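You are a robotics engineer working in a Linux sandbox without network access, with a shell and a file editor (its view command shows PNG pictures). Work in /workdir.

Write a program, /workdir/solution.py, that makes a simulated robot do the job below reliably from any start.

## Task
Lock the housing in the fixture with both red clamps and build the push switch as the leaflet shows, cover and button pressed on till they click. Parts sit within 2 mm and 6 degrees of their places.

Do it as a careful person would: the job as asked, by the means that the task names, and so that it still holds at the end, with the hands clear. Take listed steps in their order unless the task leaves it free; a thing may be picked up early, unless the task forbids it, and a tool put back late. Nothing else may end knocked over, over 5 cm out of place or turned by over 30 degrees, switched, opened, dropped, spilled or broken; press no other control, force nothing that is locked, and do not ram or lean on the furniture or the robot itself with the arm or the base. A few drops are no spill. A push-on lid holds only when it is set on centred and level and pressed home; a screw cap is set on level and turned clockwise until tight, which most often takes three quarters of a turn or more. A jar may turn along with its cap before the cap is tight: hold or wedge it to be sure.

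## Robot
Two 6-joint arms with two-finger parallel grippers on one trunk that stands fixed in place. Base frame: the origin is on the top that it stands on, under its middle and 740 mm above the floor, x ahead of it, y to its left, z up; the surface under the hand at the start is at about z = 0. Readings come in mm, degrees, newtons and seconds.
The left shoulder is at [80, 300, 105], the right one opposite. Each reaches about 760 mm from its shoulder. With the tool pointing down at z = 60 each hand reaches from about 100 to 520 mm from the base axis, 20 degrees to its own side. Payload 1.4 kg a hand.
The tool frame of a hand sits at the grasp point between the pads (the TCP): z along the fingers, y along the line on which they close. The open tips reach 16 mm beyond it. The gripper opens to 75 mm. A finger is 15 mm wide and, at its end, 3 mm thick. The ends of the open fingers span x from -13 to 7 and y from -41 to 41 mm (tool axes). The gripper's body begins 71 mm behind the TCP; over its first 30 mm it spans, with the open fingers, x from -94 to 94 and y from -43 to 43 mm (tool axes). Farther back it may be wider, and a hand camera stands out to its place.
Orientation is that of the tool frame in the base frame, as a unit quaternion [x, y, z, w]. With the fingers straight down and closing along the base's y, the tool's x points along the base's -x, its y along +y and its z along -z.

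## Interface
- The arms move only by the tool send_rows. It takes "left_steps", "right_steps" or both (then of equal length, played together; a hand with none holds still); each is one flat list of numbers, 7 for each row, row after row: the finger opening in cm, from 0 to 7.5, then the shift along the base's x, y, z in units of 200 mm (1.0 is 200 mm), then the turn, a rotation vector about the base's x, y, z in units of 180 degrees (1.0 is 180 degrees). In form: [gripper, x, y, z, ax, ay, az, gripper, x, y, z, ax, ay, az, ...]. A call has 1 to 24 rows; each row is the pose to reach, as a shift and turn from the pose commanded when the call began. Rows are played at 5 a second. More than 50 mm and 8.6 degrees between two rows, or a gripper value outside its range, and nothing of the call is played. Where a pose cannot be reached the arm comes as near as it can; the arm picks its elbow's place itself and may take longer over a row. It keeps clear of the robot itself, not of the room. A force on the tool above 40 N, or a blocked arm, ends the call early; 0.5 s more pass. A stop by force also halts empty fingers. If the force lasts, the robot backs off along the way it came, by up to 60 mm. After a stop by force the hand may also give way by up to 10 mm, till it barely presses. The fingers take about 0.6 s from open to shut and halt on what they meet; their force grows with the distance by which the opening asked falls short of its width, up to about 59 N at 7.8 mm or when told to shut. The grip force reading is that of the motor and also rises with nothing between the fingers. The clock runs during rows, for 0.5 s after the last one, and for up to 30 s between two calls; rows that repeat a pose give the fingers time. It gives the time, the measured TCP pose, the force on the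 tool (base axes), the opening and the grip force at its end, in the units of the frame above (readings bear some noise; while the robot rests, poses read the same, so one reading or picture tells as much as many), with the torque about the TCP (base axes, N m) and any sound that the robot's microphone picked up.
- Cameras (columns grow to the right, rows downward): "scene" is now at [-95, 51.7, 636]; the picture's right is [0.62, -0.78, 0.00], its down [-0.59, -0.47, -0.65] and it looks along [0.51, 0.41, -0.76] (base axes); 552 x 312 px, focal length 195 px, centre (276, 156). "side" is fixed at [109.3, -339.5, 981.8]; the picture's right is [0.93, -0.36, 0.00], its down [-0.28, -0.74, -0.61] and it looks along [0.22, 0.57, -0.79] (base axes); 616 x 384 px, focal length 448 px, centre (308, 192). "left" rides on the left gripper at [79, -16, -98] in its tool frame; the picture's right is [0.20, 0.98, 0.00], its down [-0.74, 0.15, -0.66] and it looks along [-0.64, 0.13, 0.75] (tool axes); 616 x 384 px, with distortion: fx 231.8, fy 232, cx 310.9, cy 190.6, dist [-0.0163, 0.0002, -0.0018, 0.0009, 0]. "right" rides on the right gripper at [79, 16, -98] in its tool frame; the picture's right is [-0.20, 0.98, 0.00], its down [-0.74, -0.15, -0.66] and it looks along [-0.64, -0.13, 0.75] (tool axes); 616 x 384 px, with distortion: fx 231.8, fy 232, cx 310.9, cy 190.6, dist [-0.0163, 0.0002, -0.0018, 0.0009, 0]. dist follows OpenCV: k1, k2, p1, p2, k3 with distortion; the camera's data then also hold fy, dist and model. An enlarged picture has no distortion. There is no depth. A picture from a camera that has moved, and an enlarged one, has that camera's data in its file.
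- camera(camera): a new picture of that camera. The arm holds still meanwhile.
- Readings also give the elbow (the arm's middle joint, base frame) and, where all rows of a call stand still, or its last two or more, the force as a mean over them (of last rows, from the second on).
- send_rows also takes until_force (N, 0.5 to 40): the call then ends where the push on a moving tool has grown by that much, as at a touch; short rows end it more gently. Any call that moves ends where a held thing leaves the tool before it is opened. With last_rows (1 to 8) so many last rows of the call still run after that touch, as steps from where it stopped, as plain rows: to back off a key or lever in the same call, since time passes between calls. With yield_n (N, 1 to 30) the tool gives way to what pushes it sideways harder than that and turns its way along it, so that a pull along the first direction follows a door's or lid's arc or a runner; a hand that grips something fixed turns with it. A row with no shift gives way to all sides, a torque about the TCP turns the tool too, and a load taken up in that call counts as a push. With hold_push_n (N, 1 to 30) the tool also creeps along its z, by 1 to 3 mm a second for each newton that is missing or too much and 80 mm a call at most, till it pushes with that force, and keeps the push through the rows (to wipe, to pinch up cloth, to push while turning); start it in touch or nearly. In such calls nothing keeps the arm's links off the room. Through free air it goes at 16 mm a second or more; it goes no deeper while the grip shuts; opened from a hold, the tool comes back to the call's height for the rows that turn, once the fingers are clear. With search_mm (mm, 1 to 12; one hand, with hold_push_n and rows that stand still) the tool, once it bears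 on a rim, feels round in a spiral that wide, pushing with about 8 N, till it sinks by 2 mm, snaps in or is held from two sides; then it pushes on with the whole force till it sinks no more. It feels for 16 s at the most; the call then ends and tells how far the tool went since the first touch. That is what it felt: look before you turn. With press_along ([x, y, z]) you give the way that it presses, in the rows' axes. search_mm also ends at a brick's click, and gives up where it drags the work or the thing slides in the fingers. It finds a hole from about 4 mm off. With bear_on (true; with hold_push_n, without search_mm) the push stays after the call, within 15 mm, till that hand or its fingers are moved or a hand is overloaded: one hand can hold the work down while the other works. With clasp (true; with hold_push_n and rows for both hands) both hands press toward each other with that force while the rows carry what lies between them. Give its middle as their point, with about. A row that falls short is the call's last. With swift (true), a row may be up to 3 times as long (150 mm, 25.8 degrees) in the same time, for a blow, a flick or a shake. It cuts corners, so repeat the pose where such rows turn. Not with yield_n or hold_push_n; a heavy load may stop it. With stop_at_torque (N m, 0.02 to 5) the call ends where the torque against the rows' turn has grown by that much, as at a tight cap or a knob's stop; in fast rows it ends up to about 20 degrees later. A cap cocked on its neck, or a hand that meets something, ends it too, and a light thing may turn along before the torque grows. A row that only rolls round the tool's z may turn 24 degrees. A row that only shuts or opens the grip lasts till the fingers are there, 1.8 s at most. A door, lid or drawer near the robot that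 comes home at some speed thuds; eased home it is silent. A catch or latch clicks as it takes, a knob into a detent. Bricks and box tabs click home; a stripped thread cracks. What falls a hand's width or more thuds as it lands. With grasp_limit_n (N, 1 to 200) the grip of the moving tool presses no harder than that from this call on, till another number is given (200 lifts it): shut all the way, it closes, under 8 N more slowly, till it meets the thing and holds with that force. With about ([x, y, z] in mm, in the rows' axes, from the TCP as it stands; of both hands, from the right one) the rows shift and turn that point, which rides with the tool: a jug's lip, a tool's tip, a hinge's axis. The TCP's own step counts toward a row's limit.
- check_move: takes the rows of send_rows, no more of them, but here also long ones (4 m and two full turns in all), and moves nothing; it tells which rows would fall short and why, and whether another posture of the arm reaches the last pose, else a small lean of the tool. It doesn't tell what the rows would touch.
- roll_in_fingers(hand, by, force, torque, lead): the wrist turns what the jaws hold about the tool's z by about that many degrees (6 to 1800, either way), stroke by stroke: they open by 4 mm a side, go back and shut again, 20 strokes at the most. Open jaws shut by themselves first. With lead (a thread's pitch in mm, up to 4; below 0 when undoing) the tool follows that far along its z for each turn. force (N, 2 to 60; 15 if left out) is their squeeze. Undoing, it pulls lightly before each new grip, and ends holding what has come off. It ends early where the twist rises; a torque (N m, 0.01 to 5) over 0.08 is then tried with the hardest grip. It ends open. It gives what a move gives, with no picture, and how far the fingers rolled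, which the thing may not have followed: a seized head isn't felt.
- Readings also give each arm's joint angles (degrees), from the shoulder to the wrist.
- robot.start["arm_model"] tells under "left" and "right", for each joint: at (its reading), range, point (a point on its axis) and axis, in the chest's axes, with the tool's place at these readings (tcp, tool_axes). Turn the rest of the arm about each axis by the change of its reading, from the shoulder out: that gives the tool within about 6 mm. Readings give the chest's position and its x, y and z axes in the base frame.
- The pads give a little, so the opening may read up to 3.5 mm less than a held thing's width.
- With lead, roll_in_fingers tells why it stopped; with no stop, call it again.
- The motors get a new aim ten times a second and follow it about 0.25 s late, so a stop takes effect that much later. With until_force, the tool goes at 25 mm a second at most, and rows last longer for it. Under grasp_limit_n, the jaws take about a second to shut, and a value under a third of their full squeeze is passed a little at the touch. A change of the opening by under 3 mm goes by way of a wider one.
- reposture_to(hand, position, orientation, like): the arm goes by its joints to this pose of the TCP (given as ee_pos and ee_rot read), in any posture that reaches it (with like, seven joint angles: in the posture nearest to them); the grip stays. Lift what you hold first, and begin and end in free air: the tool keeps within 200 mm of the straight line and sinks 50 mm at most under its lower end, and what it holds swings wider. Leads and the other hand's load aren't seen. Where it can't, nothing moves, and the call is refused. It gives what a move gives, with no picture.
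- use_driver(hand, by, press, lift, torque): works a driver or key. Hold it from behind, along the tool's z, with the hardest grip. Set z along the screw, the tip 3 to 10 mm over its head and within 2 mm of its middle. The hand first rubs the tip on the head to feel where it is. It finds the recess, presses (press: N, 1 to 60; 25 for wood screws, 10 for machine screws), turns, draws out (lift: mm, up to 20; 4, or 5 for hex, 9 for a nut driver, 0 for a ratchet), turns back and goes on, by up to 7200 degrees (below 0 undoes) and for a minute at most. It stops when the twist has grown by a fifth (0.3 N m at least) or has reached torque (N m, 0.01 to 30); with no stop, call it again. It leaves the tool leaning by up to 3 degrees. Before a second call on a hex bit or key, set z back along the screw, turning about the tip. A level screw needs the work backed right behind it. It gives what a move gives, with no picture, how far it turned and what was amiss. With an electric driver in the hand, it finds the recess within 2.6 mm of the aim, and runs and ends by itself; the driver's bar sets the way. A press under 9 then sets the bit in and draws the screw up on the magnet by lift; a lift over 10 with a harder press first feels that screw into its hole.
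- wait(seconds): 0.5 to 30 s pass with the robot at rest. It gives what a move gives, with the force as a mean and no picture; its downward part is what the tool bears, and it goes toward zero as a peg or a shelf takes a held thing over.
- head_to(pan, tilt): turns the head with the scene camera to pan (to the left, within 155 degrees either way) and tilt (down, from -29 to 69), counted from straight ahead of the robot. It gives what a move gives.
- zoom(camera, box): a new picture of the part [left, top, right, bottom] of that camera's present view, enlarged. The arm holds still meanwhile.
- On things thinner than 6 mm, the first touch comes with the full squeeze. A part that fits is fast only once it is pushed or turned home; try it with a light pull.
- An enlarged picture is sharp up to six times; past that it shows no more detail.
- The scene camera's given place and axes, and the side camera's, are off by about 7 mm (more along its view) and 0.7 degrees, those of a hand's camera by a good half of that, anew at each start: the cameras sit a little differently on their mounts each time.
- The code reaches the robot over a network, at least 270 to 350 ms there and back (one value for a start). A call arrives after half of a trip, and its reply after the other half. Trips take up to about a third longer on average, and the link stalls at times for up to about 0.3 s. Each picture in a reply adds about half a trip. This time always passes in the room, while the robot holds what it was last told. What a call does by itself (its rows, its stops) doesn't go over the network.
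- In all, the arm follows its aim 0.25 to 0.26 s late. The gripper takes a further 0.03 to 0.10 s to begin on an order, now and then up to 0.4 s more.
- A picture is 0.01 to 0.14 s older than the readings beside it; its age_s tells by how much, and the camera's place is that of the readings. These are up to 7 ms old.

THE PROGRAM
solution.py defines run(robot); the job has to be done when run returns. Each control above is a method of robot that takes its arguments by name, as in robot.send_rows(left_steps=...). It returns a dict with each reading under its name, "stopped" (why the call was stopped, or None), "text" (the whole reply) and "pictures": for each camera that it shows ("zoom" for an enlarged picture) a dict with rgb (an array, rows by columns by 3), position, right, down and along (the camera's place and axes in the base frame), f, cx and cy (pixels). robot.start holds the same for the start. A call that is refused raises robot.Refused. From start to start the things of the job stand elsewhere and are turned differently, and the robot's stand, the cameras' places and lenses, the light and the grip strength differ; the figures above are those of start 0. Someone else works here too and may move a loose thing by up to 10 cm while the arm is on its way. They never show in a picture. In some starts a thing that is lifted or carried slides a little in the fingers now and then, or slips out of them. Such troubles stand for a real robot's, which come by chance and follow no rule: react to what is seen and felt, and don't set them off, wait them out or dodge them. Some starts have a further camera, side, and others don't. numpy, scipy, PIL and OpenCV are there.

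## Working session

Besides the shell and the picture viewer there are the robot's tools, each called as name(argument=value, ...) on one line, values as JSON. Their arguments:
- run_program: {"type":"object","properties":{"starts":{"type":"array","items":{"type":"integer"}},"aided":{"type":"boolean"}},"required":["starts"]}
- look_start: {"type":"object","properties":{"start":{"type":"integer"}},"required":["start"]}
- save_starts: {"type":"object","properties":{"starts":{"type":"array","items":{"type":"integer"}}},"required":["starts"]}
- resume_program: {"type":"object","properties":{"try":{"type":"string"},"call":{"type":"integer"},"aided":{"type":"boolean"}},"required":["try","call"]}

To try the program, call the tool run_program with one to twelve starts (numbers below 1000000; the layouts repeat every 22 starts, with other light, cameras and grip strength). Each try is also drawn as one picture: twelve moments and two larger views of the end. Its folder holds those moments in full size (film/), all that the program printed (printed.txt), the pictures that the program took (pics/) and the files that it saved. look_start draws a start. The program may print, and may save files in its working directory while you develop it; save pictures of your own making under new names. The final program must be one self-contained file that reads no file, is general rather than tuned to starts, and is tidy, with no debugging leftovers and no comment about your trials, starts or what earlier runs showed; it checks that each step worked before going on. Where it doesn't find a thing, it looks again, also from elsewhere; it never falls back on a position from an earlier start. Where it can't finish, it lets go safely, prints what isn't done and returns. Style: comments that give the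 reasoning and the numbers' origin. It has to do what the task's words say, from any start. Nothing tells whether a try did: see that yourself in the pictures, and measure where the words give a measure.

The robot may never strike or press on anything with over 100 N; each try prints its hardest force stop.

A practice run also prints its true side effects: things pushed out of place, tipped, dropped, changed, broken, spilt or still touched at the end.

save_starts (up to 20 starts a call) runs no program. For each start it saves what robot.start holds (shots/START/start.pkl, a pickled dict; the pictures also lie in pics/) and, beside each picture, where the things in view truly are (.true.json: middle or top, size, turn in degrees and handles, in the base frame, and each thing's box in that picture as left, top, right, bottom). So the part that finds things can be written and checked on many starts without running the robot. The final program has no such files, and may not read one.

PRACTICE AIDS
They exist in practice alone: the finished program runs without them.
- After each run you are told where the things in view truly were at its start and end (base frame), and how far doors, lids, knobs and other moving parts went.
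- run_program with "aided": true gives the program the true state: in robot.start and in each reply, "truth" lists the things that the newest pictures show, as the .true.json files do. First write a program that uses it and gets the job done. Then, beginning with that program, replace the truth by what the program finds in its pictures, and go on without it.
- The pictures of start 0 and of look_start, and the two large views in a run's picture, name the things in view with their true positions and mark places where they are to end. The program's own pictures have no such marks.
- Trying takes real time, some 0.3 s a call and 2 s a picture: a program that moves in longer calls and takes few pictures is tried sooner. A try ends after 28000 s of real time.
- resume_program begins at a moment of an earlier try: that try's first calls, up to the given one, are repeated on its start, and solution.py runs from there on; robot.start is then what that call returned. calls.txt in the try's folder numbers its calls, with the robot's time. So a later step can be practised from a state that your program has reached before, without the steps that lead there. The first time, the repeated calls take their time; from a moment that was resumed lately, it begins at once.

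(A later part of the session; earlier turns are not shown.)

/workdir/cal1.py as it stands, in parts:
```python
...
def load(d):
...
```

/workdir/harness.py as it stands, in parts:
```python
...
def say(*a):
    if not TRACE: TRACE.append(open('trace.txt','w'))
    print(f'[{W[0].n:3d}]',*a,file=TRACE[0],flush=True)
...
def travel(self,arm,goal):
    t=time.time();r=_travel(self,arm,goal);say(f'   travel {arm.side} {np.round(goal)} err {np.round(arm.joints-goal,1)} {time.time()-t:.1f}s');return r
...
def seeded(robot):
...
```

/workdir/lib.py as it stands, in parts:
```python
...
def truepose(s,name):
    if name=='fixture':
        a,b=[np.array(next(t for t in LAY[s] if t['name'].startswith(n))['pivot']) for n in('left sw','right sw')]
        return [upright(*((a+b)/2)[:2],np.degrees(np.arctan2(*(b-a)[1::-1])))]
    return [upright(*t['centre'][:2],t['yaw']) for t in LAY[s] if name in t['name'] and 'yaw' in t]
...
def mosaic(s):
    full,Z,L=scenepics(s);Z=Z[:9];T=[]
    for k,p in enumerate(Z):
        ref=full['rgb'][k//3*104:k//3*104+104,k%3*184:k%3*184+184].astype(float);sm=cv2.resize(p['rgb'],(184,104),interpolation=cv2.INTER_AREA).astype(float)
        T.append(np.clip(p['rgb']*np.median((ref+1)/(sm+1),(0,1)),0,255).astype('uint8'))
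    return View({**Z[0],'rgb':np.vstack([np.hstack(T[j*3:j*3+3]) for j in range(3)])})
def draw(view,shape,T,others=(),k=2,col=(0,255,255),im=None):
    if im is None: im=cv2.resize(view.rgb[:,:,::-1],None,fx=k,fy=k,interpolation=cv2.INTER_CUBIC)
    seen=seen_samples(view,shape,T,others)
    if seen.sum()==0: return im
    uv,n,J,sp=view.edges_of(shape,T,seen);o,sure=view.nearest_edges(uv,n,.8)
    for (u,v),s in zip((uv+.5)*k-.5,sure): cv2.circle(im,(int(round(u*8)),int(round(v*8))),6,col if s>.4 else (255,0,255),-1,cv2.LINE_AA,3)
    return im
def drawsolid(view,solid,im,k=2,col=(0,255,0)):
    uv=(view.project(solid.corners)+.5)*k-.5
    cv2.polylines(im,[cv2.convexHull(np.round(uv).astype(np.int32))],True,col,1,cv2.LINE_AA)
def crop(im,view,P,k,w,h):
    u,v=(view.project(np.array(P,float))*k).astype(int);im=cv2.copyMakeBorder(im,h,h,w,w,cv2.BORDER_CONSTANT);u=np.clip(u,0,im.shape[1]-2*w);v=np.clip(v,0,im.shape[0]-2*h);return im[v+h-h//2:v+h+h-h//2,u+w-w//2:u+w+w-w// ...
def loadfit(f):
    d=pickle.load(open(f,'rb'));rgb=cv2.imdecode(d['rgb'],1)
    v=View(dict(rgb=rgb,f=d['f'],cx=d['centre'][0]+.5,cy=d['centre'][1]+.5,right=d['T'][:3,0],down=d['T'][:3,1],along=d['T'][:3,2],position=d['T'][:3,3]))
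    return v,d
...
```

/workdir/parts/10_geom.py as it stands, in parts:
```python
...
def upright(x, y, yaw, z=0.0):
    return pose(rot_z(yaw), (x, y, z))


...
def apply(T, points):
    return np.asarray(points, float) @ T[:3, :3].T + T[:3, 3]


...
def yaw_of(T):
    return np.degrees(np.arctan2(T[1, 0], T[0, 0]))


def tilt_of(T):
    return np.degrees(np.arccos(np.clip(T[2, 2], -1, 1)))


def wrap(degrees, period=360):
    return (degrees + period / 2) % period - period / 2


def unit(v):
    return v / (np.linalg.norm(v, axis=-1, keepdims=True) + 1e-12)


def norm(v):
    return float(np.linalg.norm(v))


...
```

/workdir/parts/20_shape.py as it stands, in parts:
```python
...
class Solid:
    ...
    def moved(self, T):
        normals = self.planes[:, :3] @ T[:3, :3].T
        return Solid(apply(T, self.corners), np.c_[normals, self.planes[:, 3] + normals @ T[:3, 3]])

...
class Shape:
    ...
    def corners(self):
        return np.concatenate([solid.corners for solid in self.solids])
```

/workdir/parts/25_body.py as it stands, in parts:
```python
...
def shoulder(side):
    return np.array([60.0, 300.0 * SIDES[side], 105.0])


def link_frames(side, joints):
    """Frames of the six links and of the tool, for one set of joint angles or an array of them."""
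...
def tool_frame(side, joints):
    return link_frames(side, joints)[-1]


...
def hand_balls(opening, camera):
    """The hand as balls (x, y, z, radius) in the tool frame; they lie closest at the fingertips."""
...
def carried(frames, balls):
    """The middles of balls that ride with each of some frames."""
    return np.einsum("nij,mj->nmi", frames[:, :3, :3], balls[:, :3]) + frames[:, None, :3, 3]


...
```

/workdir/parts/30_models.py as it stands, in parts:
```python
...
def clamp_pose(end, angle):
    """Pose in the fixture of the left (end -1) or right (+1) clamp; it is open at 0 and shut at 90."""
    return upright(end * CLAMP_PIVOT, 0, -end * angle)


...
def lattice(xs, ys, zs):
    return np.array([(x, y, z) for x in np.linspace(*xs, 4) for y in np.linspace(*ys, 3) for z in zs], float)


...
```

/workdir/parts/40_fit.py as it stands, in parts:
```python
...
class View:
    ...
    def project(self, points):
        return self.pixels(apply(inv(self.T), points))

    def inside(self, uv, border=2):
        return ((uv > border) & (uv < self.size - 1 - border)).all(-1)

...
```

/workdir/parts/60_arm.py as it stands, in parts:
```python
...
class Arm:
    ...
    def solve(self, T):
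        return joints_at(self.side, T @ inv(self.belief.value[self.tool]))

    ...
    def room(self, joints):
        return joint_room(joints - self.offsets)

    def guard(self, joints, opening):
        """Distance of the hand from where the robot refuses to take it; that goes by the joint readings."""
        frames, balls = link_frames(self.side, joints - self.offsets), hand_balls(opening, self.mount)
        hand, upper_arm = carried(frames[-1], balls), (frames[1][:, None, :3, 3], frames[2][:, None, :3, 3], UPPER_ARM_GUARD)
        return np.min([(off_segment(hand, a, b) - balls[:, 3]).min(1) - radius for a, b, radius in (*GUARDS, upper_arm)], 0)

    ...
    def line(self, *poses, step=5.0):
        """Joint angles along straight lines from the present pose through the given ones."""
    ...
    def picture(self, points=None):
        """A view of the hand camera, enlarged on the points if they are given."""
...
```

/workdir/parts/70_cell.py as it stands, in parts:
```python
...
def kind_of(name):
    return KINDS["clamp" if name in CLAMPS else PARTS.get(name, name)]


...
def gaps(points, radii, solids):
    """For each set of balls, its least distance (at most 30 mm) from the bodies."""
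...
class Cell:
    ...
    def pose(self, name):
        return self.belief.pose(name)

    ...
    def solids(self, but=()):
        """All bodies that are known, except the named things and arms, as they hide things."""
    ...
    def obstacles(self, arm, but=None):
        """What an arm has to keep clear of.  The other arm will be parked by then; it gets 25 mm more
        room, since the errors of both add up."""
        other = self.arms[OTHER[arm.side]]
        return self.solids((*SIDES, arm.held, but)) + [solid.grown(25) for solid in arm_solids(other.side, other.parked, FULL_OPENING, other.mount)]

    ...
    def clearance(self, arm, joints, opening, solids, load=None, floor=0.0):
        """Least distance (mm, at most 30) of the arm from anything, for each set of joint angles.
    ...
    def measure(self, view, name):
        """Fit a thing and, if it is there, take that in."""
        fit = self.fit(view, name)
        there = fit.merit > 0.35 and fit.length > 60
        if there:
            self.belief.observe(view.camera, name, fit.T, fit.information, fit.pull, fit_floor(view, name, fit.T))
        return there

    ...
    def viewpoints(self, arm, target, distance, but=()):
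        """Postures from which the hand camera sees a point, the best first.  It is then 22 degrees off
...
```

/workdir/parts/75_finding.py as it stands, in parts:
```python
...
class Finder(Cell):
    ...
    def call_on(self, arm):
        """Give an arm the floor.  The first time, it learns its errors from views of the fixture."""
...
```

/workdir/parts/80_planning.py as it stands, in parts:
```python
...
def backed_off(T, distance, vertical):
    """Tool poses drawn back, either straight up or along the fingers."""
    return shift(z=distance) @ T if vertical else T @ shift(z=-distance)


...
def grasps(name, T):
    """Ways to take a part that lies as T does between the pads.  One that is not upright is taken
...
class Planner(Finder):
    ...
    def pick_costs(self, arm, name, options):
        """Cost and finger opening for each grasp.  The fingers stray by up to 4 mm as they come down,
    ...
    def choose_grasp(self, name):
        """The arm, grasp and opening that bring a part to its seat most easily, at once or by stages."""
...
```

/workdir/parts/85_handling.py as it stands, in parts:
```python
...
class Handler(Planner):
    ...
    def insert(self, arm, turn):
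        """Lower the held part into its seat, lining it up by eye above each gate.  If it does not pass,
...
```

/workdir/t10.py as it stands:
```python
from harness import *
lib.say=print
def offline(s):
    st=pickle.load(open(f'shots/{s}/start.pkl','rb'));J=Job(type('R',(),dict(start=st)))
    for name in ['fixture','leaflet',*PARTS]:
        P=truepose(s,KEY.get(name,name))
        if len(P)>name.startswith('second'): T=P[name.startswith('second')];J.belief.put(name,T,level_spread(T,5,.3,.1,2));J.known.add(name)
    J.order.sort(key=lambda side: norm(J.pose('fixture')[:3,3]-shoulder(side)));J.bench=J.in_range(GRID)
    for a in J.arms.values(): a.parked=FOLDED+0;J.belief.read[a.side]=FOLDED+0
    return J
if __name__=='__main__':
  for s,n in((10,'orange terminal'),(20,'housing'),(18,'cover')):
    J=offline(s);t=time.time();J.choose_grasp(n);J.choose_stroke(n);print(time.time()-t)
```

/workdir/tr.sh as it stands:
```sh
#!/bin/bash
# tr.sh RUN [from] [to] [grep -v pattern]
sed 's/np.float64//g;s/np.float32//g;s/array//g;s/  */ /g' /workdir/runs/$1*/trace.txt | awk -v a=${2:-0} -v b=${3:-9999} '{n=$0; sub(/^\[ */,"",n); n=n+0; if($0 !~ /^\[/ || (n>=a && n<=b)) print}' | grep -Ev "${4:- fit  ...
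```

```bash
cd /workdir; for s in 10 20 18; do echo == $s; ./tr.sh 033_start$s 10 52 "route|settle|fit fixture|clamp|leaflet|hints" | grep -v "^ " | cut -c1-170| head -34; done
```

```text
== 10
[ 15] fit orange terminal sup 0.76 mer 0.75 L1180 f516 off (2.7 2.8 4.1 | 1.2 -0.6 0.1) sig 10.7 2.4 0.7s
[ 17] fit orange terminal sup 0.71 mer 0.70 L2007 f842 off (-0.1 1.0 -0.6 | 0.1 0.1 0.1) sig 1.9 0.5 0.8s
[ 19] dragged (12.5 10.7 7.0 | -0.8 0.6 -0.5) -1.5
[ 20] ADVANCE orange terminal clock 45.7
[ 20] FIND orange terminal
[ 24] inspect orange terminal [780. 404. 12.] 1 ((0.45), (0.76), (0.06), '(791.1 403.0 1.5 | -1.4 -0.9 178.5)')
[ 24] inspect orange terminal [816. 419. 12.] 1 ((0.2), (0.52), (0.0), '(806.7 408.3 -1.1 | 0.4 -0.3 138.1)')
[ 24] inspect orange terminal [780. 395. 13.] 5 ((0.62), (0.86), (0.33), '(785.7 408.2 9.3 | 125.1 -3.1 128.9)')
[ 24] inspect orange terminal [816. 422. 13.] 5 ((0.25), (0.54), (0.03), '(823.1 413.2 9.3 | -127.0 -0.0 123.9)')
[ 24] FOUND orange terminal (784.7 407.2 11.0 | 125.2 -2.9 128.7)
[ 24] ADVANCE orange terminal clock 51.9
[ 24] choice orange terminal inf False
[ 24] stroke orange terminal ((-0.32816070890204196), 'left', '(779.5 400.4 33.4 | 86.2 99.9 55.4)', ([ 4., 74., -57., -75., 4., -88.]), ([-98.29, 29.27, -0. ]))
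[ 27] fit orange terminal sup 0.50 mer 0.49 L1545 f812 off (1.7 3.8 2.0 | -0.0 0.1 -0.6) sig 5.3 1.5 0.5s
[ 29] fit orange terminal sup 0.47 mer 0.45 L2080 f1060 off (-1.4 0.3 -0.2 | -0.0 -0.1 -0.0) sig 1.3 0.4 0.4s
[ 31] dragged (-3.7 1.3 6.5 | -1.3 -0.4 0.2) 0.5
[ 32] ADVANCE orange terminal clock 79.8
[ 32] FIND orange terminal
[ 36] inspect orange terminal [770. 413. 12.] 1 ((0.49), (0.86), (0.13), '(788.3 406.7 -1.8 | 1.3 -0.1 176.7)')
[ 36] inspect orange terminal [788. 401. 12.] 1 ((0.49), (0.86), (0.13), '(788.2 406.7 -1.8 | 1.3 -0.3 176.9)')
[ 36] FOUND orange terminal (789.1 406.7 -0.0 | 0.0 -0.0 176.7)
[ 36] ADVANCE orange terminal clock 85.0
[ 36] choice orange terminal inf False
[ 36] stroke orange terminal ((-0.44286446229983767), 'left', '(782.3 411.7 35.5 | -97.4 84.2 -46.7)', ([ 13., 76., -61., -74., -4., 87.]), ([-102.4 , 30.68, -0. ]))
[ 39] fit orange terminal sup 0.25 mer 0.24 L1561 f834 off (4.4 1.8 0.0 | 0.0 -0.6 0.4) sig 5.0 1.3 0.6s
[ 39] SETBACK the orange terminal is not where it was
[ 40] ADVANCE orange terminal clock 101.4
[ 40] FIND orange terminal
[ 40] explore [740. 380. 0.] 0.6482846499896221
[ 44] inspect orange terminal [769. 406. 12.] 1 ((0.39), (0.76), (0.03), '(779.4 402.5 1.1 | -1.0 -0.8 177.0)')
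[ 44] inspect orange terminal [802. 409. 12.] 1 ((0.28), (0.49), (0.06), '(791.8 407.9 -0.2 | 0.2 0.1 -26.8)')
[ 44] inspect orange terminal [766. 394. 13.] 5 ((0.39), (0.76), (0.0), '(768.6 408.5 20.0 | 92.7 1.5 -0.9)')
[ 44] inspect orange terminal [802. 418. 13.] 5 ((0.24), (0.68), (0.08), '(789.0 393.9 11.9 | -70.7 73.1 70.8)')
[ 44] explore [860. 320. 0.] 0.4343128485924259
== 20
[ 15] fit housing sup 0.30 mer 0.26 L3514 f342 off (-5.4 13.1 1.9 | 1.2 0.7 -0.7) sig 10.7 2.4 1.0s
[ 15] SETBACK the housing is not where it was
[ 16] ADVANCE housing clock 40.0
[ 16] FIND housing
[ 16] explore [720. 440. 0.] 0.49888238004479235
[ 20] inspect housing [804. 505. 7.] 1 ((0.47), (0.8), (0.23), '(793.5 489.6 3.8 | 2.3 3.1 -96.5)')
[ 20] inspect housing [768. 469. 41.] 5 ((0.38), (0.71), (0.11), '(788.9 480.9 22.6 | -110.8 139.0 -3.8)')
[ 20] inspect housing [822. 595. 41.] 5 None
[ 20] FOUND housing (794.3 482.6 0.0 | 0.0 0.1 -96.1)
[ 20] ADVANCE housing clock 48.1
[ 20] choice housing inf False
[ 20] stroke housing ((1.9786259786302343), 'left', '(785.7 486.6 30.8 | -94.5 73.9 -48.0)', ([ 18., 80., -61., -85., -3., 87.]), ([-122.89, -30.56, -0. ]))
[ 22] fit housing sup 0.42 mer 0.37 L3775 f360 off (2.7 -5.5 3.9 | -0.8 -0.7 -0.9) sig 3.7 0.9 1.6s
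[ 24] fit housing sup 0.43 mer 0.40 L3442 f358 off (0.9 -0.8 2.2 | -0.2 0.1 -0.3) sig 1.5 0.5 1.1s
[ 26] dragged (1.6 1.8 4.5 | 0.2 0.1 0.5) -0.9
[ 27] ADVANCE housing clock 81.0
[ 27] FIND housing
[ 29] inspect housing [687. 477. 7.] 1 ((0.7), (0.75), (0.23), '(679.4 458.3 1.2 | 0.8 -0.9 -92.5)')
[ 29] FOUND housing (678.3 458.5 -0.0 | 0.0 -0.0 -92.5)
[ 29] ADVANCE housing clock 84.3
[ 29] choice housing inf False
[ 29] stroke housing ((0.9955888996281619), 'left', '(686.9 458.4 37.6 | 37.3 136.2 26.8)', ([ 11., 66., -58., -49., 2., -42.]), ([-49.14, 9.22, -0. ]))
[ 31] fit housing sup 0.52 mer 0.52 L4379 f422 off (2.0 -0.8 0.2 | 0.1 -0.3 0.1) sig 4.8 1.1 1.5s
[ 33] fit housing sup 0.53 mer 0.53 L4997 f477 off (0.3 -0.5 -0.5 | -0.1 -0.1 0.0) sig 1.4 0.4 1.4s
[ 35] dragged (-5.9 -0.3 10.5 | -0.6 -1.5 0.3) 2.1
[ 36] ADVANCE housing clock 107.5
[ 36] FIND housing
[ 38] inspect housing [644. 447. 7.] 1 ((0.67), (0.84), (0.26), '(642.1 470.3 1.3 | 1.0 -1.0 -92.0)')
[ 38] FOUND housing (640.3 470.3 -0.0 | 0.0 -0.0 -91.9)
[ 38] ADVANCE housing clock 113.3
[ 38] choice housing inf False
[ 38] stroke housing ((-0.15526998386049376), 'left', '(645.9 468.0 35.4 | 49.0 122.4 41.5)', ([ 12., 43., -6., -90., 4., -57.]), ([-49.43, 7.52, -0. ]))
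[ 41] fit housing sup 0.43 mer 0.41 L5047 f418 off (0.6 -2.3 0.3 | -1.4 0.1 0.6) sig 4.7 1.1 0.9s
[ 43] fit housing sup 0.42 mer 0.41 L4935 f403 off (0.4 -0.0 -0.1 | -0.3 0.1 0.2) sig 1.0 0.4 0.5s
== 18
[ 15] fit cover sup 0.80 mer 0.80 L850 f278 off (0.4 1.4 5.3 | 1.0 0.2 -0.8) sig 11.3 2.5 0.5s
[ 17] fit cover sup 0.83 mer 0.80 L944 f384 off (-0.7 2.4 1.0 | 0.5 0.1 -0.2) sig 1.9 0.6 1.0s
[ 19] dragged (1.4 2.0 7.5 | -2.0 0.4 0.0) 0.8
[ 20] ADVANCE cover clock 49.0
[ 20] FIND cover
[ 22] inspect cover [ 754. -429. 10.] 1 ((0.85), (0.82), (0.21), '(758.5 -412.6 0.3 | 0.4 -0.5 -142.3)')
[ 22] FOUND cover (758.0 -412.4 -0.0 | 0.0 -0.0 -142.3)
[ 22] ADVANCE cover clock 51.8
[ 22] choice cover inf False
[ 22] stroke cover ((-1.2059773841230186), 'right', '(762.9 -407.1 31.0 | 103.8 88.4 41.2)', ([-13., 75., -64., -61., 3., -88.]), ([-74.09, -21.04, -0. ]))
[ 24] fit cover sup 0.82 mer 0.82 L1210 f397 off (-1.0 -1.7 -0.5 | 0.1 -0.2 -0.3) sig 4.4 1.0 0.5s
[ 26] fit cover sup 0.79 mer 0.78 L1137 f417 off (-0.0 0.1 -0.8 | 0.2 -0.1 -0.0) sig 1.7 0.5 0.6s
[ 28] dragged (1.6 3.5 7.1 | -2.1 0.2 0.1) 0.3
[ 29] ADVANCE cover clock 69.5
[ 29] FIND cover
[ 31] inspect cover [ 757. -431. 10.] 1 ((0.85), (0.82), (0.22), '(758.8 -412.5 0.4 | 0.5 -0.3 -141.9)')
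[ 31] FOUND cover (758.3 -412.4 -0.0 | 0.0 -0.0 -141.9)
[ 31] ADVANCE cover clock 72.1
[ 31] choice cover inf False
[ 31] stroke cover ((-1.200374318751757), 'right', '(763.2 -407.1 31.0 | 103.8 88.4 41.2)', ([-13., 76., -65., -61., 3., -88.]), ([-74.37, -21.12, -0. ]))
[ 33] fit cover sup 0.81 mer 0.81 L1224 f399 off (-0.6 -1.5 0.2 | 0.1 -0.2 -0.2) sig 4.2 1.0 0.4s
[ 35] fit cover sup 0.81 mer 0.80 L1336 f434 off (-0.5 0.2 -0.5 | -0.0 -0.1 -0.1) sig 1.5 0.5 0.6s
[ 37] dragged (1.2 3.8 6.9 | -1.6 0.3 0.2) -0.2
[ 38] ADVANCE cover clock 89.1
[ 38] FIND cover
[ 40] inspect cover [ 757. -431. 10.] 1 ((0.85), (0.82), (0.22), '(759.2 -412.1 0.6 | 0.5 -0.2 -142.1)')
[ 40] FOUND cover (758.8 -412.1 -0.0 | 0.0 -0.0 -142.1)
[ 40] ADVANCE cover clock 91.8
[ 40] choice cover inf False
[ 40] stroke cover ((-1.2050950323695204), 'right', '(763.7 -406.8 31.1 | 103.8 88.5 41.3)', ([-13., 76., -66., -60., 3., -88.]), ([-74.76, -21.28, -0. ]))
[ 42] fit cover sup 0.81 mer 0.80 L1239 f406 off (-0.7 -0.9 -0.1 | 0.1 -0.2 -0.3) sig 4.2 1.0 0.6s
[ 44] fit cover sup 0.80 mer 0.80 L1128 f429 off (-0.3 0.4 -0.3 | 0.2 -0.1 -0.1) sig 1.6 0.5 0.9s
[ 46] dragged (1.0 4.6 7.4 | -1.6 0.1 0.2) 0.1
```

```bash
cd /workdir; cat > t11.py <<'EOF'
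from t10 import *
out=[]
lib.say=lambda *a: out.append(a)
for s in map(int,sys.argv[1:]):
    J=offline(s);line=f'{s}:'
    for n in PARTS:
        if n not in J.known: line+=f' [{n} unseen]';continue
        J.stages.clear();c=J.choose_grasp(n);cost=out[-1][2];T=J.pose(n)
        d=min((T[:2,3]-shoulder(x)[:2] for x in SIDES),key=norm)
        if cost>6: line+=f' {n[:9]} {cost} r{norm(d):.0f} y{wrap(yaw_of(T)-np.degrees(np.arctan2(d[1],d[0])),180):.0f} {c[0].side[0] if c else ""};'
        J.belief.put(n,upright(SEATS[n].x,SEATS[n].y,0,SEATS[n].z),np.eye(6)*.1,SEATS[n].base)
        if n=='housing':
            for c,e in CLAMPS.items(): J.belief.put(c,clamp_pose(e,90),np.eye(6)*.1,'fixture');J.known.add(c)
    print(line,flush=True)
EOF
(python3 t11.py $(seq 0 10) > v/o1.txt 2>&1 & python3 t11.py $(seq 11 21) > v/o2.txt 2>&1; wait); cat v/o1.txt v/o2.txt
```

```text
0: first cor 12.0 r396 y19 l; lamp 14.0 r624 y18 l;
1: housing inf r603 y69 ; green ter 10.9 r96 y-32 l; second co 10.6 r161 y65 l;
2: housing 15.9 r611 y-50 l;
3: contact u 15.9 r683 y84 l;
4: contact u inf r99 y81 ; lamp inf r240 y66 ;
5: housing inf r157 y-26 ; orange te 15.4 r644 y15 l; second co 13.8 r191 y81 l;
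6: [orange terminal unseen] green ter inf r274 y49 ;
7: housing inf r645 y-78 ; orange te 11.7 r581 y-81 l; second co 8.3 r148 y-18 l; button 8.9 r122 y-16 l;
8: contact u inf r89 y81 ; first cor 12.6 r301 y70 l; second co 11.6 r393 y-78 l; lamp inf r270 y31 ;
9: second co 10.7 r339 y-78 l;
10: housing inf r522 y77 ; contact u inf r627 y77 ; orange te inf r759 y3 ; first cor 8.1 r412 y30 l; cover inf r154 y-30 ;
11: contact u 11.1 r513 y1 l; orange te inf r655 y-40 ; green ter 8.9 r236 y89 l;
12: housing 11.0 r500 y7 l; orange te 15.4 r652 y85 l;
13: contact u 10.4 r482 y58 l; orange te 13.1 r589 y41 l; lamp 13.1 r593 y-71 l;
14: contact u inf r542 y74 ; orange te 16.0 r614 y38 l; lamp 15.7 r679 y83 l;
15: contact u 11.9 r592 y12 l;
16: orange te 11.3 r498 y-5 l; green ter 13.1 r386 y-69 r; first cor 10.3 r171 y-79 l; second co 11.6 r224 y77 l; lamp inf r402 y-82 ; button 8.6 r138 y4 r;
17: housing inf r675 y-40 ; orange te inf r569 y-67 ; lamp 13.3 r587 y-13 l;
18: housing inf r205 y-42 ; second co inf r674 y61 ; lamp 12.0 r148 y55 r; cover inf r715 y48 ;
19: housing 12.1 r543 y-20 l; orange te 15.7 r672 y-12 l; second co 10.3 r153 y-81 l;
20: housing inf r745 y67 ; contact u 12.7 r604 y-2 l; orange te 15.4 r600 y42 l; first cor 11.0 r395 y-16 l;
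21: cover inf r615 y69 ;
```

```bash
cd /workdir; cat > t12.py <<'EOF'
from t10 import *
lib.say=lambda *a: None
def setup(s,name):
    J=offline(s)
    for n in PARTS:
        if n==name: return J
        J.belief.put(n,upright(SEATS[n].x,SEATS[n].y,0,SEATS[n].z),np.eye(6)*.1,SEATS[n].base);J.known.add(n)
        if n=='housing':
            for c,e in CLAMPS.items(): J.belief.put(c,clamp_pose(e,90),np.eye(6)*.1,'fixture');J.known.add(c)
if __name__=='__main__':
  for s,k in [a.split(':') for a in sys.argv[1:]]:
    n=next(p for p in PARTS if p.startswith(k));J=setup(int(s),n);T=J.pose(n);G=grasps(n,T);line=f'{s} {n} at {np.round(T[:2,3])} fixt {np.round(apply(inv(J.pose("fixture")),T[:3,3])[:2])}'
    for arm in J.arms.values():
        P=np.array([T@g.T for g in G]);q=np.stack([arm.solve(backed_off(P,d,False)) for d in(0,15,40)],1);ok=arm.room(q).min(1)>1
        if not ok.any(): continue
        line+=f'\n   {arm.side} kin {ok.sum()}'
        res=[]
        for k in np.flatnonzero(ok):
            op=min(G[k].width+7,75);B=hand_balls(op,arm.mount);F=link_frames(arm.side,q[k]);pts=carried(F[-1],B)
            d={m:gaps(pts,B[:,3],[x.moved(J.pose(m)) for x in kind_of(m).shape.solids]).min() for m in J.known-{n}}
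            d['stand']=gaps(pts,B[:,3],STAND).min();d['guard']=arm.guard(q[k],op).min();d['floor']=(pts[...,2]-B[:,3]).min()+3;d['all']=J.clearance(arm,q[k],op,J.obstacles(arm,n),floor=-3).min()+1e-6
            m=min(d,key=d.get);res.append((round(d[m],1),m,round(180-tilt_of(G[k].T))))
        p,o=J.pick_costs(arm,n,G);line+=f' {sorted(res)[::-1][:4]} pick {p.min():.1f}'
    print(line.replace('np.float64',''),flush=True)
EOF
python3 t12.py 1:hous 4:cont 4:lamp 5:hous 6:green 7:hous 8:cont 8:lamp 10:hous 10:cont 10:cover 11:orange 14:cont 16:lamp 17:hous 17:orange 18:hous 18:second 21:cover
```

```text
1 housing at [637. 475.] fixt [-466.   -8.]
4 contact unit at [139. 241.] fixt [ -71. -136.]
   left kin 20 [((-10.7), 'fixture', 30), ((-11.3), 'guard', 10), ((-12.8), 'guard', 20), ((-13.0), 'fixture', 20)] pick inf
   right kin 6 [((-20.0), 'all', 40), ((-24.0), 'fixture', 50), ((-33.3), 'all', 30), ((-37.6), 'all', 50)] pick inf
4 lamp at [291. 364.] fixt [-194.   16.]
   left kin 48 [((-3.1), 'fixture', 10), ((-3.4), 'fixture', 0), ((-3.5), 'fixture', 20), ((-3.6), 'fixture', 40)] pick inf
5 housing at [153. 174.] fixt [  88. -140.]
   left kin 10 [((-8.3), 'fixture', 10), ((-8.4), 'fixture', 20), ((-12.6), 'guard', 0), ((-15.2), 'fixture', 30)] pick inf
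   right kin 5 [((8.1), 'fixture', 40), ((7.6), 'all', 30), ((-2.6), 'fixture', 50), ((-9.9), 'all', 20)] pick 3.3
6 green terminal at [ 332. -269.] fixt [439.  57.]
   left kin 1 [((-18.1), 'all', 50)] pick inf
   right kin 21 [((19.0), 'floor', 40), ((19.0), 'floor', 30), ((19.0), 'floor', 30), ((19.0), 'floor', 30)] pick 1.7
7 housing at [701. 231.] fixt [-338.  209.]
8 contact unit at [113. 372.] fixt [-152. -112.]
   left kin 19 [((-13.6), 'guard', 40), ((-18.7), 'guard', 10), ((-19.3), 'guard', 0), ((-21.1), 'guard', 20)] pick inf
8 lamp at [324. 356.] fixt [-136.   99.]
   left kin 47 [((-0.2), 'fixture', 50), ((-1.0), 'fixture', 10), ((-1.6), 'fixture', 10), ((-2.0), 'fixture', 40)] pick inf
10 housing at [558. 455.] fixt [-296.  -52.]
10 contact unit at [682. 376.] fixt [-328.   91.]
   left kin 2 [((-4.6), 'fixture', 40), ((-7.0), 'fixture', 50)] pick inf
10 cover at [203. 242.] fixt [ 105. -153.]
   left kin 11 [((-9.8), 'fixture', 10), ((-11.2), 'stand', 0), ((-12.4), 'fixture', 20), ((-17.3), 'guard', 30)] pick inf
   right kin 2 [((-6.8), 'fixture', 40), ((-11.7), 'fixture', 50)] pick inf
11 orange terminal at [670. 538.] fixt [-434.  -32.]
14 contact unit at [601. 269.] fixt [-195.  110.]
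   left kin 4 [((-1.6), 'left clamp', 20), ((-10.6), 'fixture', 30), ((-15.5), 'fixture', 40), ((-17.8), 'fixture', 50)] pick inf
16 lamp at [460. 264.] fixt [-192.   15.]
   left kin 38 [((-6.9), 'fixture', 0), ((-7.7), 'fixture', 0), ((-10.5), 'fixture', 10), ((-12.2), 'fixture', 30)] pick inf
17 housing at [712. 473.] fixt [-418.   44.]
17 orange terminal at [613. 435.] fixt [-321.    1.]
   left kin 3 [((-5.7), 'fixture', 30), ((-17.6), 'fixture', 40), ((-21.2), 'fixture', 50)] pick inf
18 housing at [97. 98.] fixt [-381.   15.]
   left kin 12 [((10.3), 'floor', 40), ((10.3), 'floor', 30), ((10.3), 'floor', 20), ((10.3), 'floor', 10)] pick 2.0
   right kin 6 [((-3.3), 'guard', 10), ((-5.0), 'all', 0), ((-20.0), 'guard', 20), ((-34.2), 'guard', 30)] pick inf
18 second cord grip at [ 733. -338.] fixt [378. 153.]
21 cover at [ 670. -380.] fixt [412. 130.]
```

```bash
cd /workdir; python3 - <<'EOF'
from lib import *
cams=pickle.load(open('v/scenecams.pkl','rb'));ims=[]
for s,n in((4,'lamp'),(16,'lamp'),(8,'lamp'),(4,'contact'),(8,'contact'),(10,'cover')):
    v=mosaic(s);v.T=cams[s];T=truepose(s,n)[0];F=truepose(s,'fixture')[0];k=2
    im=cv2.resize(v.rgb[:,:,::-1],None,fx=k,fy=k,interpolation=cv2.INTER_CUBIC)
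    if n=='lamp':
        for so in KINDS['fixture'].shape.solids[-3:]: drawsolid(v,so.moved(F),im,k)
    ims.append(crop(im,v,T[:3,3]+[0,0,15],k,400,330))
cv2.imwrite('v/a.png',np.vstack([np.hstack(ims[:3]),np.hstack(ims[3:])]))
EOF
```

```text
(no output)
```

View /workdir/v/a.png

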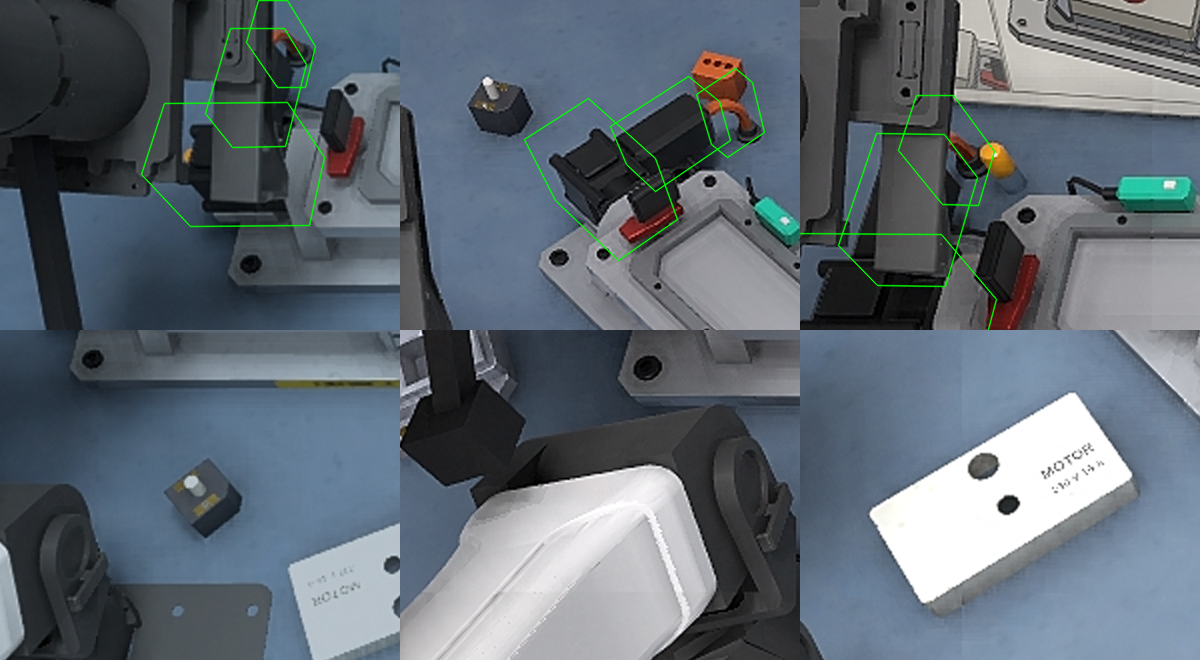

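```bash
cd /workdir; python3 - <<'EOF'
from lib import *
for f in sorted(glob.glob('runs/03[23]*/fits/*_fixture.pkl')):
    v,d=loadfit(f);uv=v.project(apply(d['fit'],[(-190,0,40),(-160,110,20),(-130,-25,60)]))
    if v.inside(uv,5).all(): print(f[5:],round(d['f']),np.round(apply(inv(d['fit']),v.eye)))
EOF
```

```text
032_start0/fits/031_fixture.pkl 232 [134. -26. 304.]
032_start0/fits/033_fixture.pkl 289 [ 11.   5. 244.]
032_start0/fits/035_fixture.pkl 352 [ 95. -79. 240.]
032_start0/fits/073_fixture.pkl 315 [ 95.  17. 199.]
032_start0/fits/076_fixture.pkl 314 [ 96.  15. 179.]
032_start0/fits/078_fixture.pkl 297 [ 96.  16. 170.]
032_start0/fits/082_fixture.pkl 320 [ 96.  13. 196.]
032_start9/fits/032_fixture.pkl 232 [  50. -137.  318.]
032_start9/fits/034_fixture.pkl 305 [-54. -88. 234.]
032_start9/fits/503_fixture.pkl 331 [ 46.  39. 212.]
032_start9/fits/505_fixture.pkl 353 [186.  16. 208.]
032_start9/fits/507_fixture.pkl 327 [109.  24. 222.]
033_start10/fits/009_fixture.pkl 275 [-84. -75. 237.]
033_start10/fits/011_fixture.pkl 349 [ 95. -78. 236.]
033_start10/fits/013_fixture.pkl 341 [ 69. -17. 239.]
033_start10/fits/150_fixture.pkl 232 [164. -73. 263.]
033_start10/fits/152_fixture.pkl 307 [ 43. -52. 221.]
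033_start10/fits/157_fixture.pkl 310 [145.  65. 182.]
033_start18/fits/007_fixture.pkl 232 [  64. -124.  322.]
033_start18/fits/009_fixture.pkl 267 [-49. -86. 242.]
033_start20/fits/009_fixture.pkl 280 [-88. -83. 240.]
033_start20/fits/011_fixture.pkl 352 [ 95. -85. 241.]
033_start20/fits/013_fixture.pkl 342 [ 78. -17. 245.]
```

```bash
cd /workdir; cat > solution.py <<'EOF'
import sys;sys.path.insert(0,'/workdir')
from harness import *
def run(robot):
    J,S=seeded(robot);arm=J.arms['left'];J.call_on(arm);F=J.pose('fixture');tg=apply(F,(-160,30,40))
    V=J.viewpoints(arm,tg,170,J.known-{'leaflet'});eyes=np.array([apply(inv(F),(tool_frame('left',q)@arm.mount)[:3,3]) for q in V])
    for want in ((-160,30,220),(-300,20,130),(-170,-130,130),(-260,130,160),(-140,170,160)):
        k=np.linalg.norm(eyes-want,axis=1).argmin();say(want,eyes[k])
        try: J.travel(arm,V[k])
        except Setback: continue
        v=arm.picture(apply(F,lattice((-215,-70),(-70,125),(0,70))));J.measure(v,'fixture')
EOF
```

```text
(no output)
```

run_program(starts=[4])

```text
start 4: the program ran to its end; ended at 57 s after 24 calls; force stops 0; side effects: none; picture: runs/034_start4/film.png
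truly, at the start (base frame, mm): long switch housing middle [367.0, 518.0, 11.0], turned -26.0 degrees; orange mains terminal middle [200.0, 550.0, 13.0], turned -154.0 degrees; green load terminal middle [390.0, 179.0, 13.0], turned 148.0 degrees; contact unit middle [139.0, 241.0, 20.0], turned 44.0 degrees; cord grip middle [174.0, 89.0, 12.0], turned -45.0 degrees; cord grip middle [290.0, -134.0, 12.0], turned -104.0 degrees; switch cover middle [93.0, 130.0, 10.0], turned 112.0 degrees; button cap middle [359.0, 108.0, 8.0], turned 68.0 degrees; left swing clamp middle [271.0, 253.0, 83.0], turned to 0.0 degrees (shut 90.0, open 0.0); right swing clamp middle [271.0, 87.0, 83.0], turned to 0.0 degrees (shut 90.0, open 0.0); leaflet middle [546.0, -3.0, 133.0], turned -93.0 degrees
truly, at the end (base frame, mm): long switch housing middle [367.0, 518.0, 11.0], turned -26.0 degrees; orange mains terminal middle [200.0, 550.0, 13.0], turned -154.0 degrees; green load terminal middle [390.0, 179.0, 13.0], turned 148.0 degrees; contact unit middle [139.0, 241.0, 20.0], turned 44.0 degrees; cord grip middle [174.0, 89.0, 12.0], turned -45.0 degrees; cord grip middle [290.0, -134.0, 12.0], turned -104.0 degrees; pilot lamp middle [291.0, 364.0, 16.0], turned 81.0 degrees; switch cover middle [93.0, 130.0, 10.0], turned 112.0 degrees; button cap middle [359.0, 108.0, 8.0], turned 68.0 degrees; left swing clamp middle [271.0, 253.0, 83.0], turned to 0.0 degrees (shut 90.0, open 0.0); right swing clamp middle [271.0, 87.0, 83.0], turned to 0.0 degrees (shut 90.0, open 0.0); leaflet middle [546.0, -3.0, 133.0], turned -93.0 degrees
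truly, parts that move: left swing clamp turns from 90 (shut) to 0 (open) degrees: 0 at the start, 0 to 0 on the way, 0 at the end; right swing clamp turns from 90 (shut) to 0 (open) degrees: 0 at the start, 0 to 0 on the way, 0 at the end
```

```bash
cd /workdir; cat > t13.py <<'EOF'
from lib import *
ims=[]
for f in sorted(glob.glob('runs/034_start4/fits/*_fixture.pkl'))[-5:]:
    v,d=loadfit(f);k=max(2,int(round(750/d['f'])));print(f,round(d['f']),np.round(apply(inv(d['fit']),v.eye)))
    im=draw(v,KINDS['fixture'].shape,d['fit'],k=k)
    for so in KINDS['fixture'].shape.solids[-int(sys.argv[1]):]:
        uv=(v.project(so.moved(d['fit']).corners)+.5)*k-.5
        for i in range(len(uv)):
            for j in range(i):
                if (np.abs(so.corners[i]-so.corners[j])>1e-3).sum()==1: cv2.line(im,tuple(np.round(uv[i]).astype(int)),tuple(np.round(uv[j]).astype(int)),(0,255,0),1,cv2.LINE_AA)
    ims.append(crop(im,v,apply(d['fit'],(-155,35,35)),k,520,500))
ims.append(ims[0]*0)
cv2.imwrite('v/a.png',np.vstack([np.hstack(ims[:3]),np.hstack(ims[3:6])]))
EOF
python3 t13.py 3
```

```text
runs/034_start4/fits/015_fixture.pkl 334 [-160.    6.  210.]
runs/034_start4/fits/017_fixture.pkl 314 [-216.   59.  201.]
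runs/034_start4/fits/019_fixture.pkl 459 [-200. -119.  186.]
runs/034_start4/fits/021_fixture.pkl 315 [-215.   56.  201.]
runs/034_start4/fits/024_fixture.pkl 256 [-107.   58.  201.]
```

View /workdir/v/a.png

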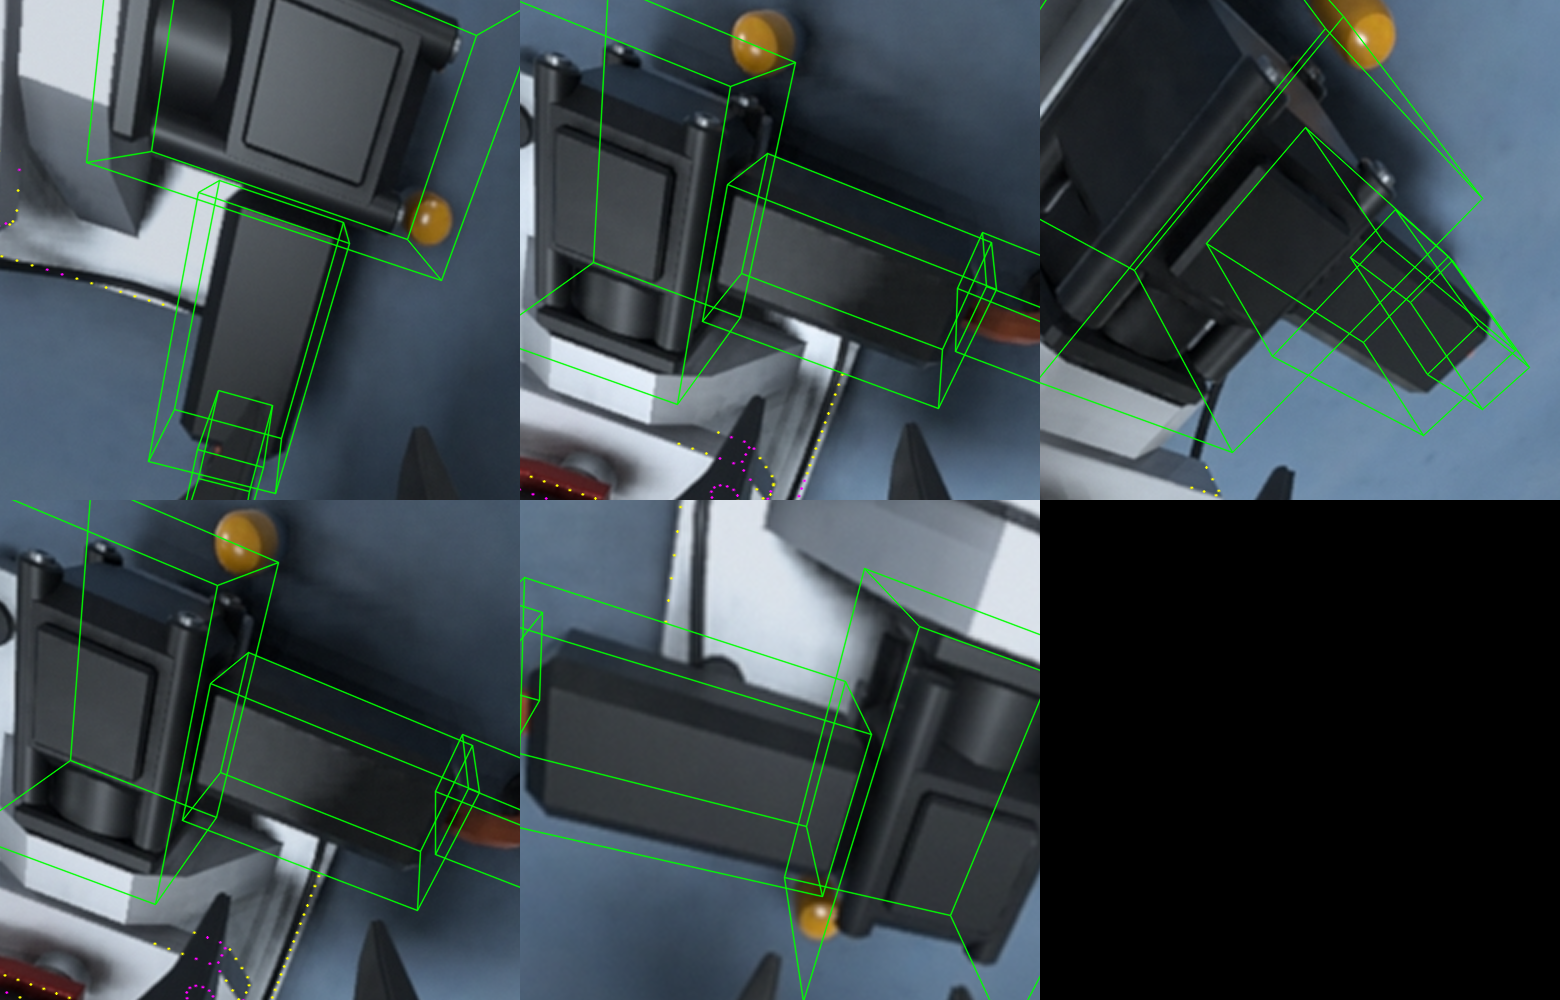

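```bash
cd /workdir; python3 - <<'EOF'
from lib import *
V=[loadfit(f) for f in sorted(glob.glob('runs/034_start4/fits/*_fixture.pkl'))[-5:]]
def tri(obs):
    A=np.zeros((3,3));b=np.zeros(3);R=[]
    for i,(u,w) in obs.items():
        v,d=V[i];k=max(2,int(round(750/d['f'])));c=(v.project(apply(d['fit'],(-155,35,35)))*k).astype(int)
        uv=(np.array([u%520-260,w%500-250])+c+.5)/k-.5;M=inv(d['fit'])@v.T;r=unit(M[:3,:3]@np.r_[(uv-v.centre)/v.f,1]);P=np.eye(3)-np.outer(r,r);A+=P;b+=P@M[:3,3];R.append((P,M[:3,3]))
    x=np.linalg.solve(A,b);return np.round(x,1),[round(norm(P@(x-e)),1) for P,e in R]
print('bolt+y top',tri({0:(402,215),1:(705,119),2:(1384,177),3:(186,619)}))
print('bolt-y top',tri({0:(459,44),1:(555,60),2:(1272,68),3:(37,557)}))
print('lamp',tri({0:(431,219),1:(756,41),2:(1372,41),3:(239,541),4:(821,921)}))
print('plate corner',tri({0:(402,48),1:(557,128),3:(38,626),4:(992,812)}))
print('plate corner2',tri({0:(360,186),1:(675,168),3:(158,668),4:(922,793)}))
print('box top outer',tri({0:(333,232),1:(733,192),3:(216,692),4:(833,870)}))
print('box top inner',tri({0:(232,204),1:(722,258),3:(203,758),4:(858,770)}))
print('box end outer',tri({0:(266,455),1:(957,285),4:(548,815)}))
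EOF
```

```text
bolt+y top (array([-181.9,   16.2,   55.9]), [0.4, 0.6, 0.7, 0.1])
bolt-y top (array([-182. ,  -15.3,   55.2]), [0.6, 0.2, 0.5, 0.2])
lamp (array([-194. ,   16.8,   29.4]), [0.9, 1.2, 1.0, 0.9, 1.6])
plate corner (array([-164.8,  -17.9,   38. ]), [10.2, 4.6, 4.7, 10.8])
plate corner2 (array([-164.9,    7.5,   37.1]), [10.9, 1.8, 1.3, 10.5])
box top outer (array([-169.7,   23.5,   52.6]), [0.3, 0.6, 0.8, 1.6])
box top inner (array([-150.5,   23.2,   46.3]), [4.2, 1.7, 1.6, 1.9])
box end outer (array([-169.6,   76.9,   57.5]), [1.3, 1.3, 1.3])
```

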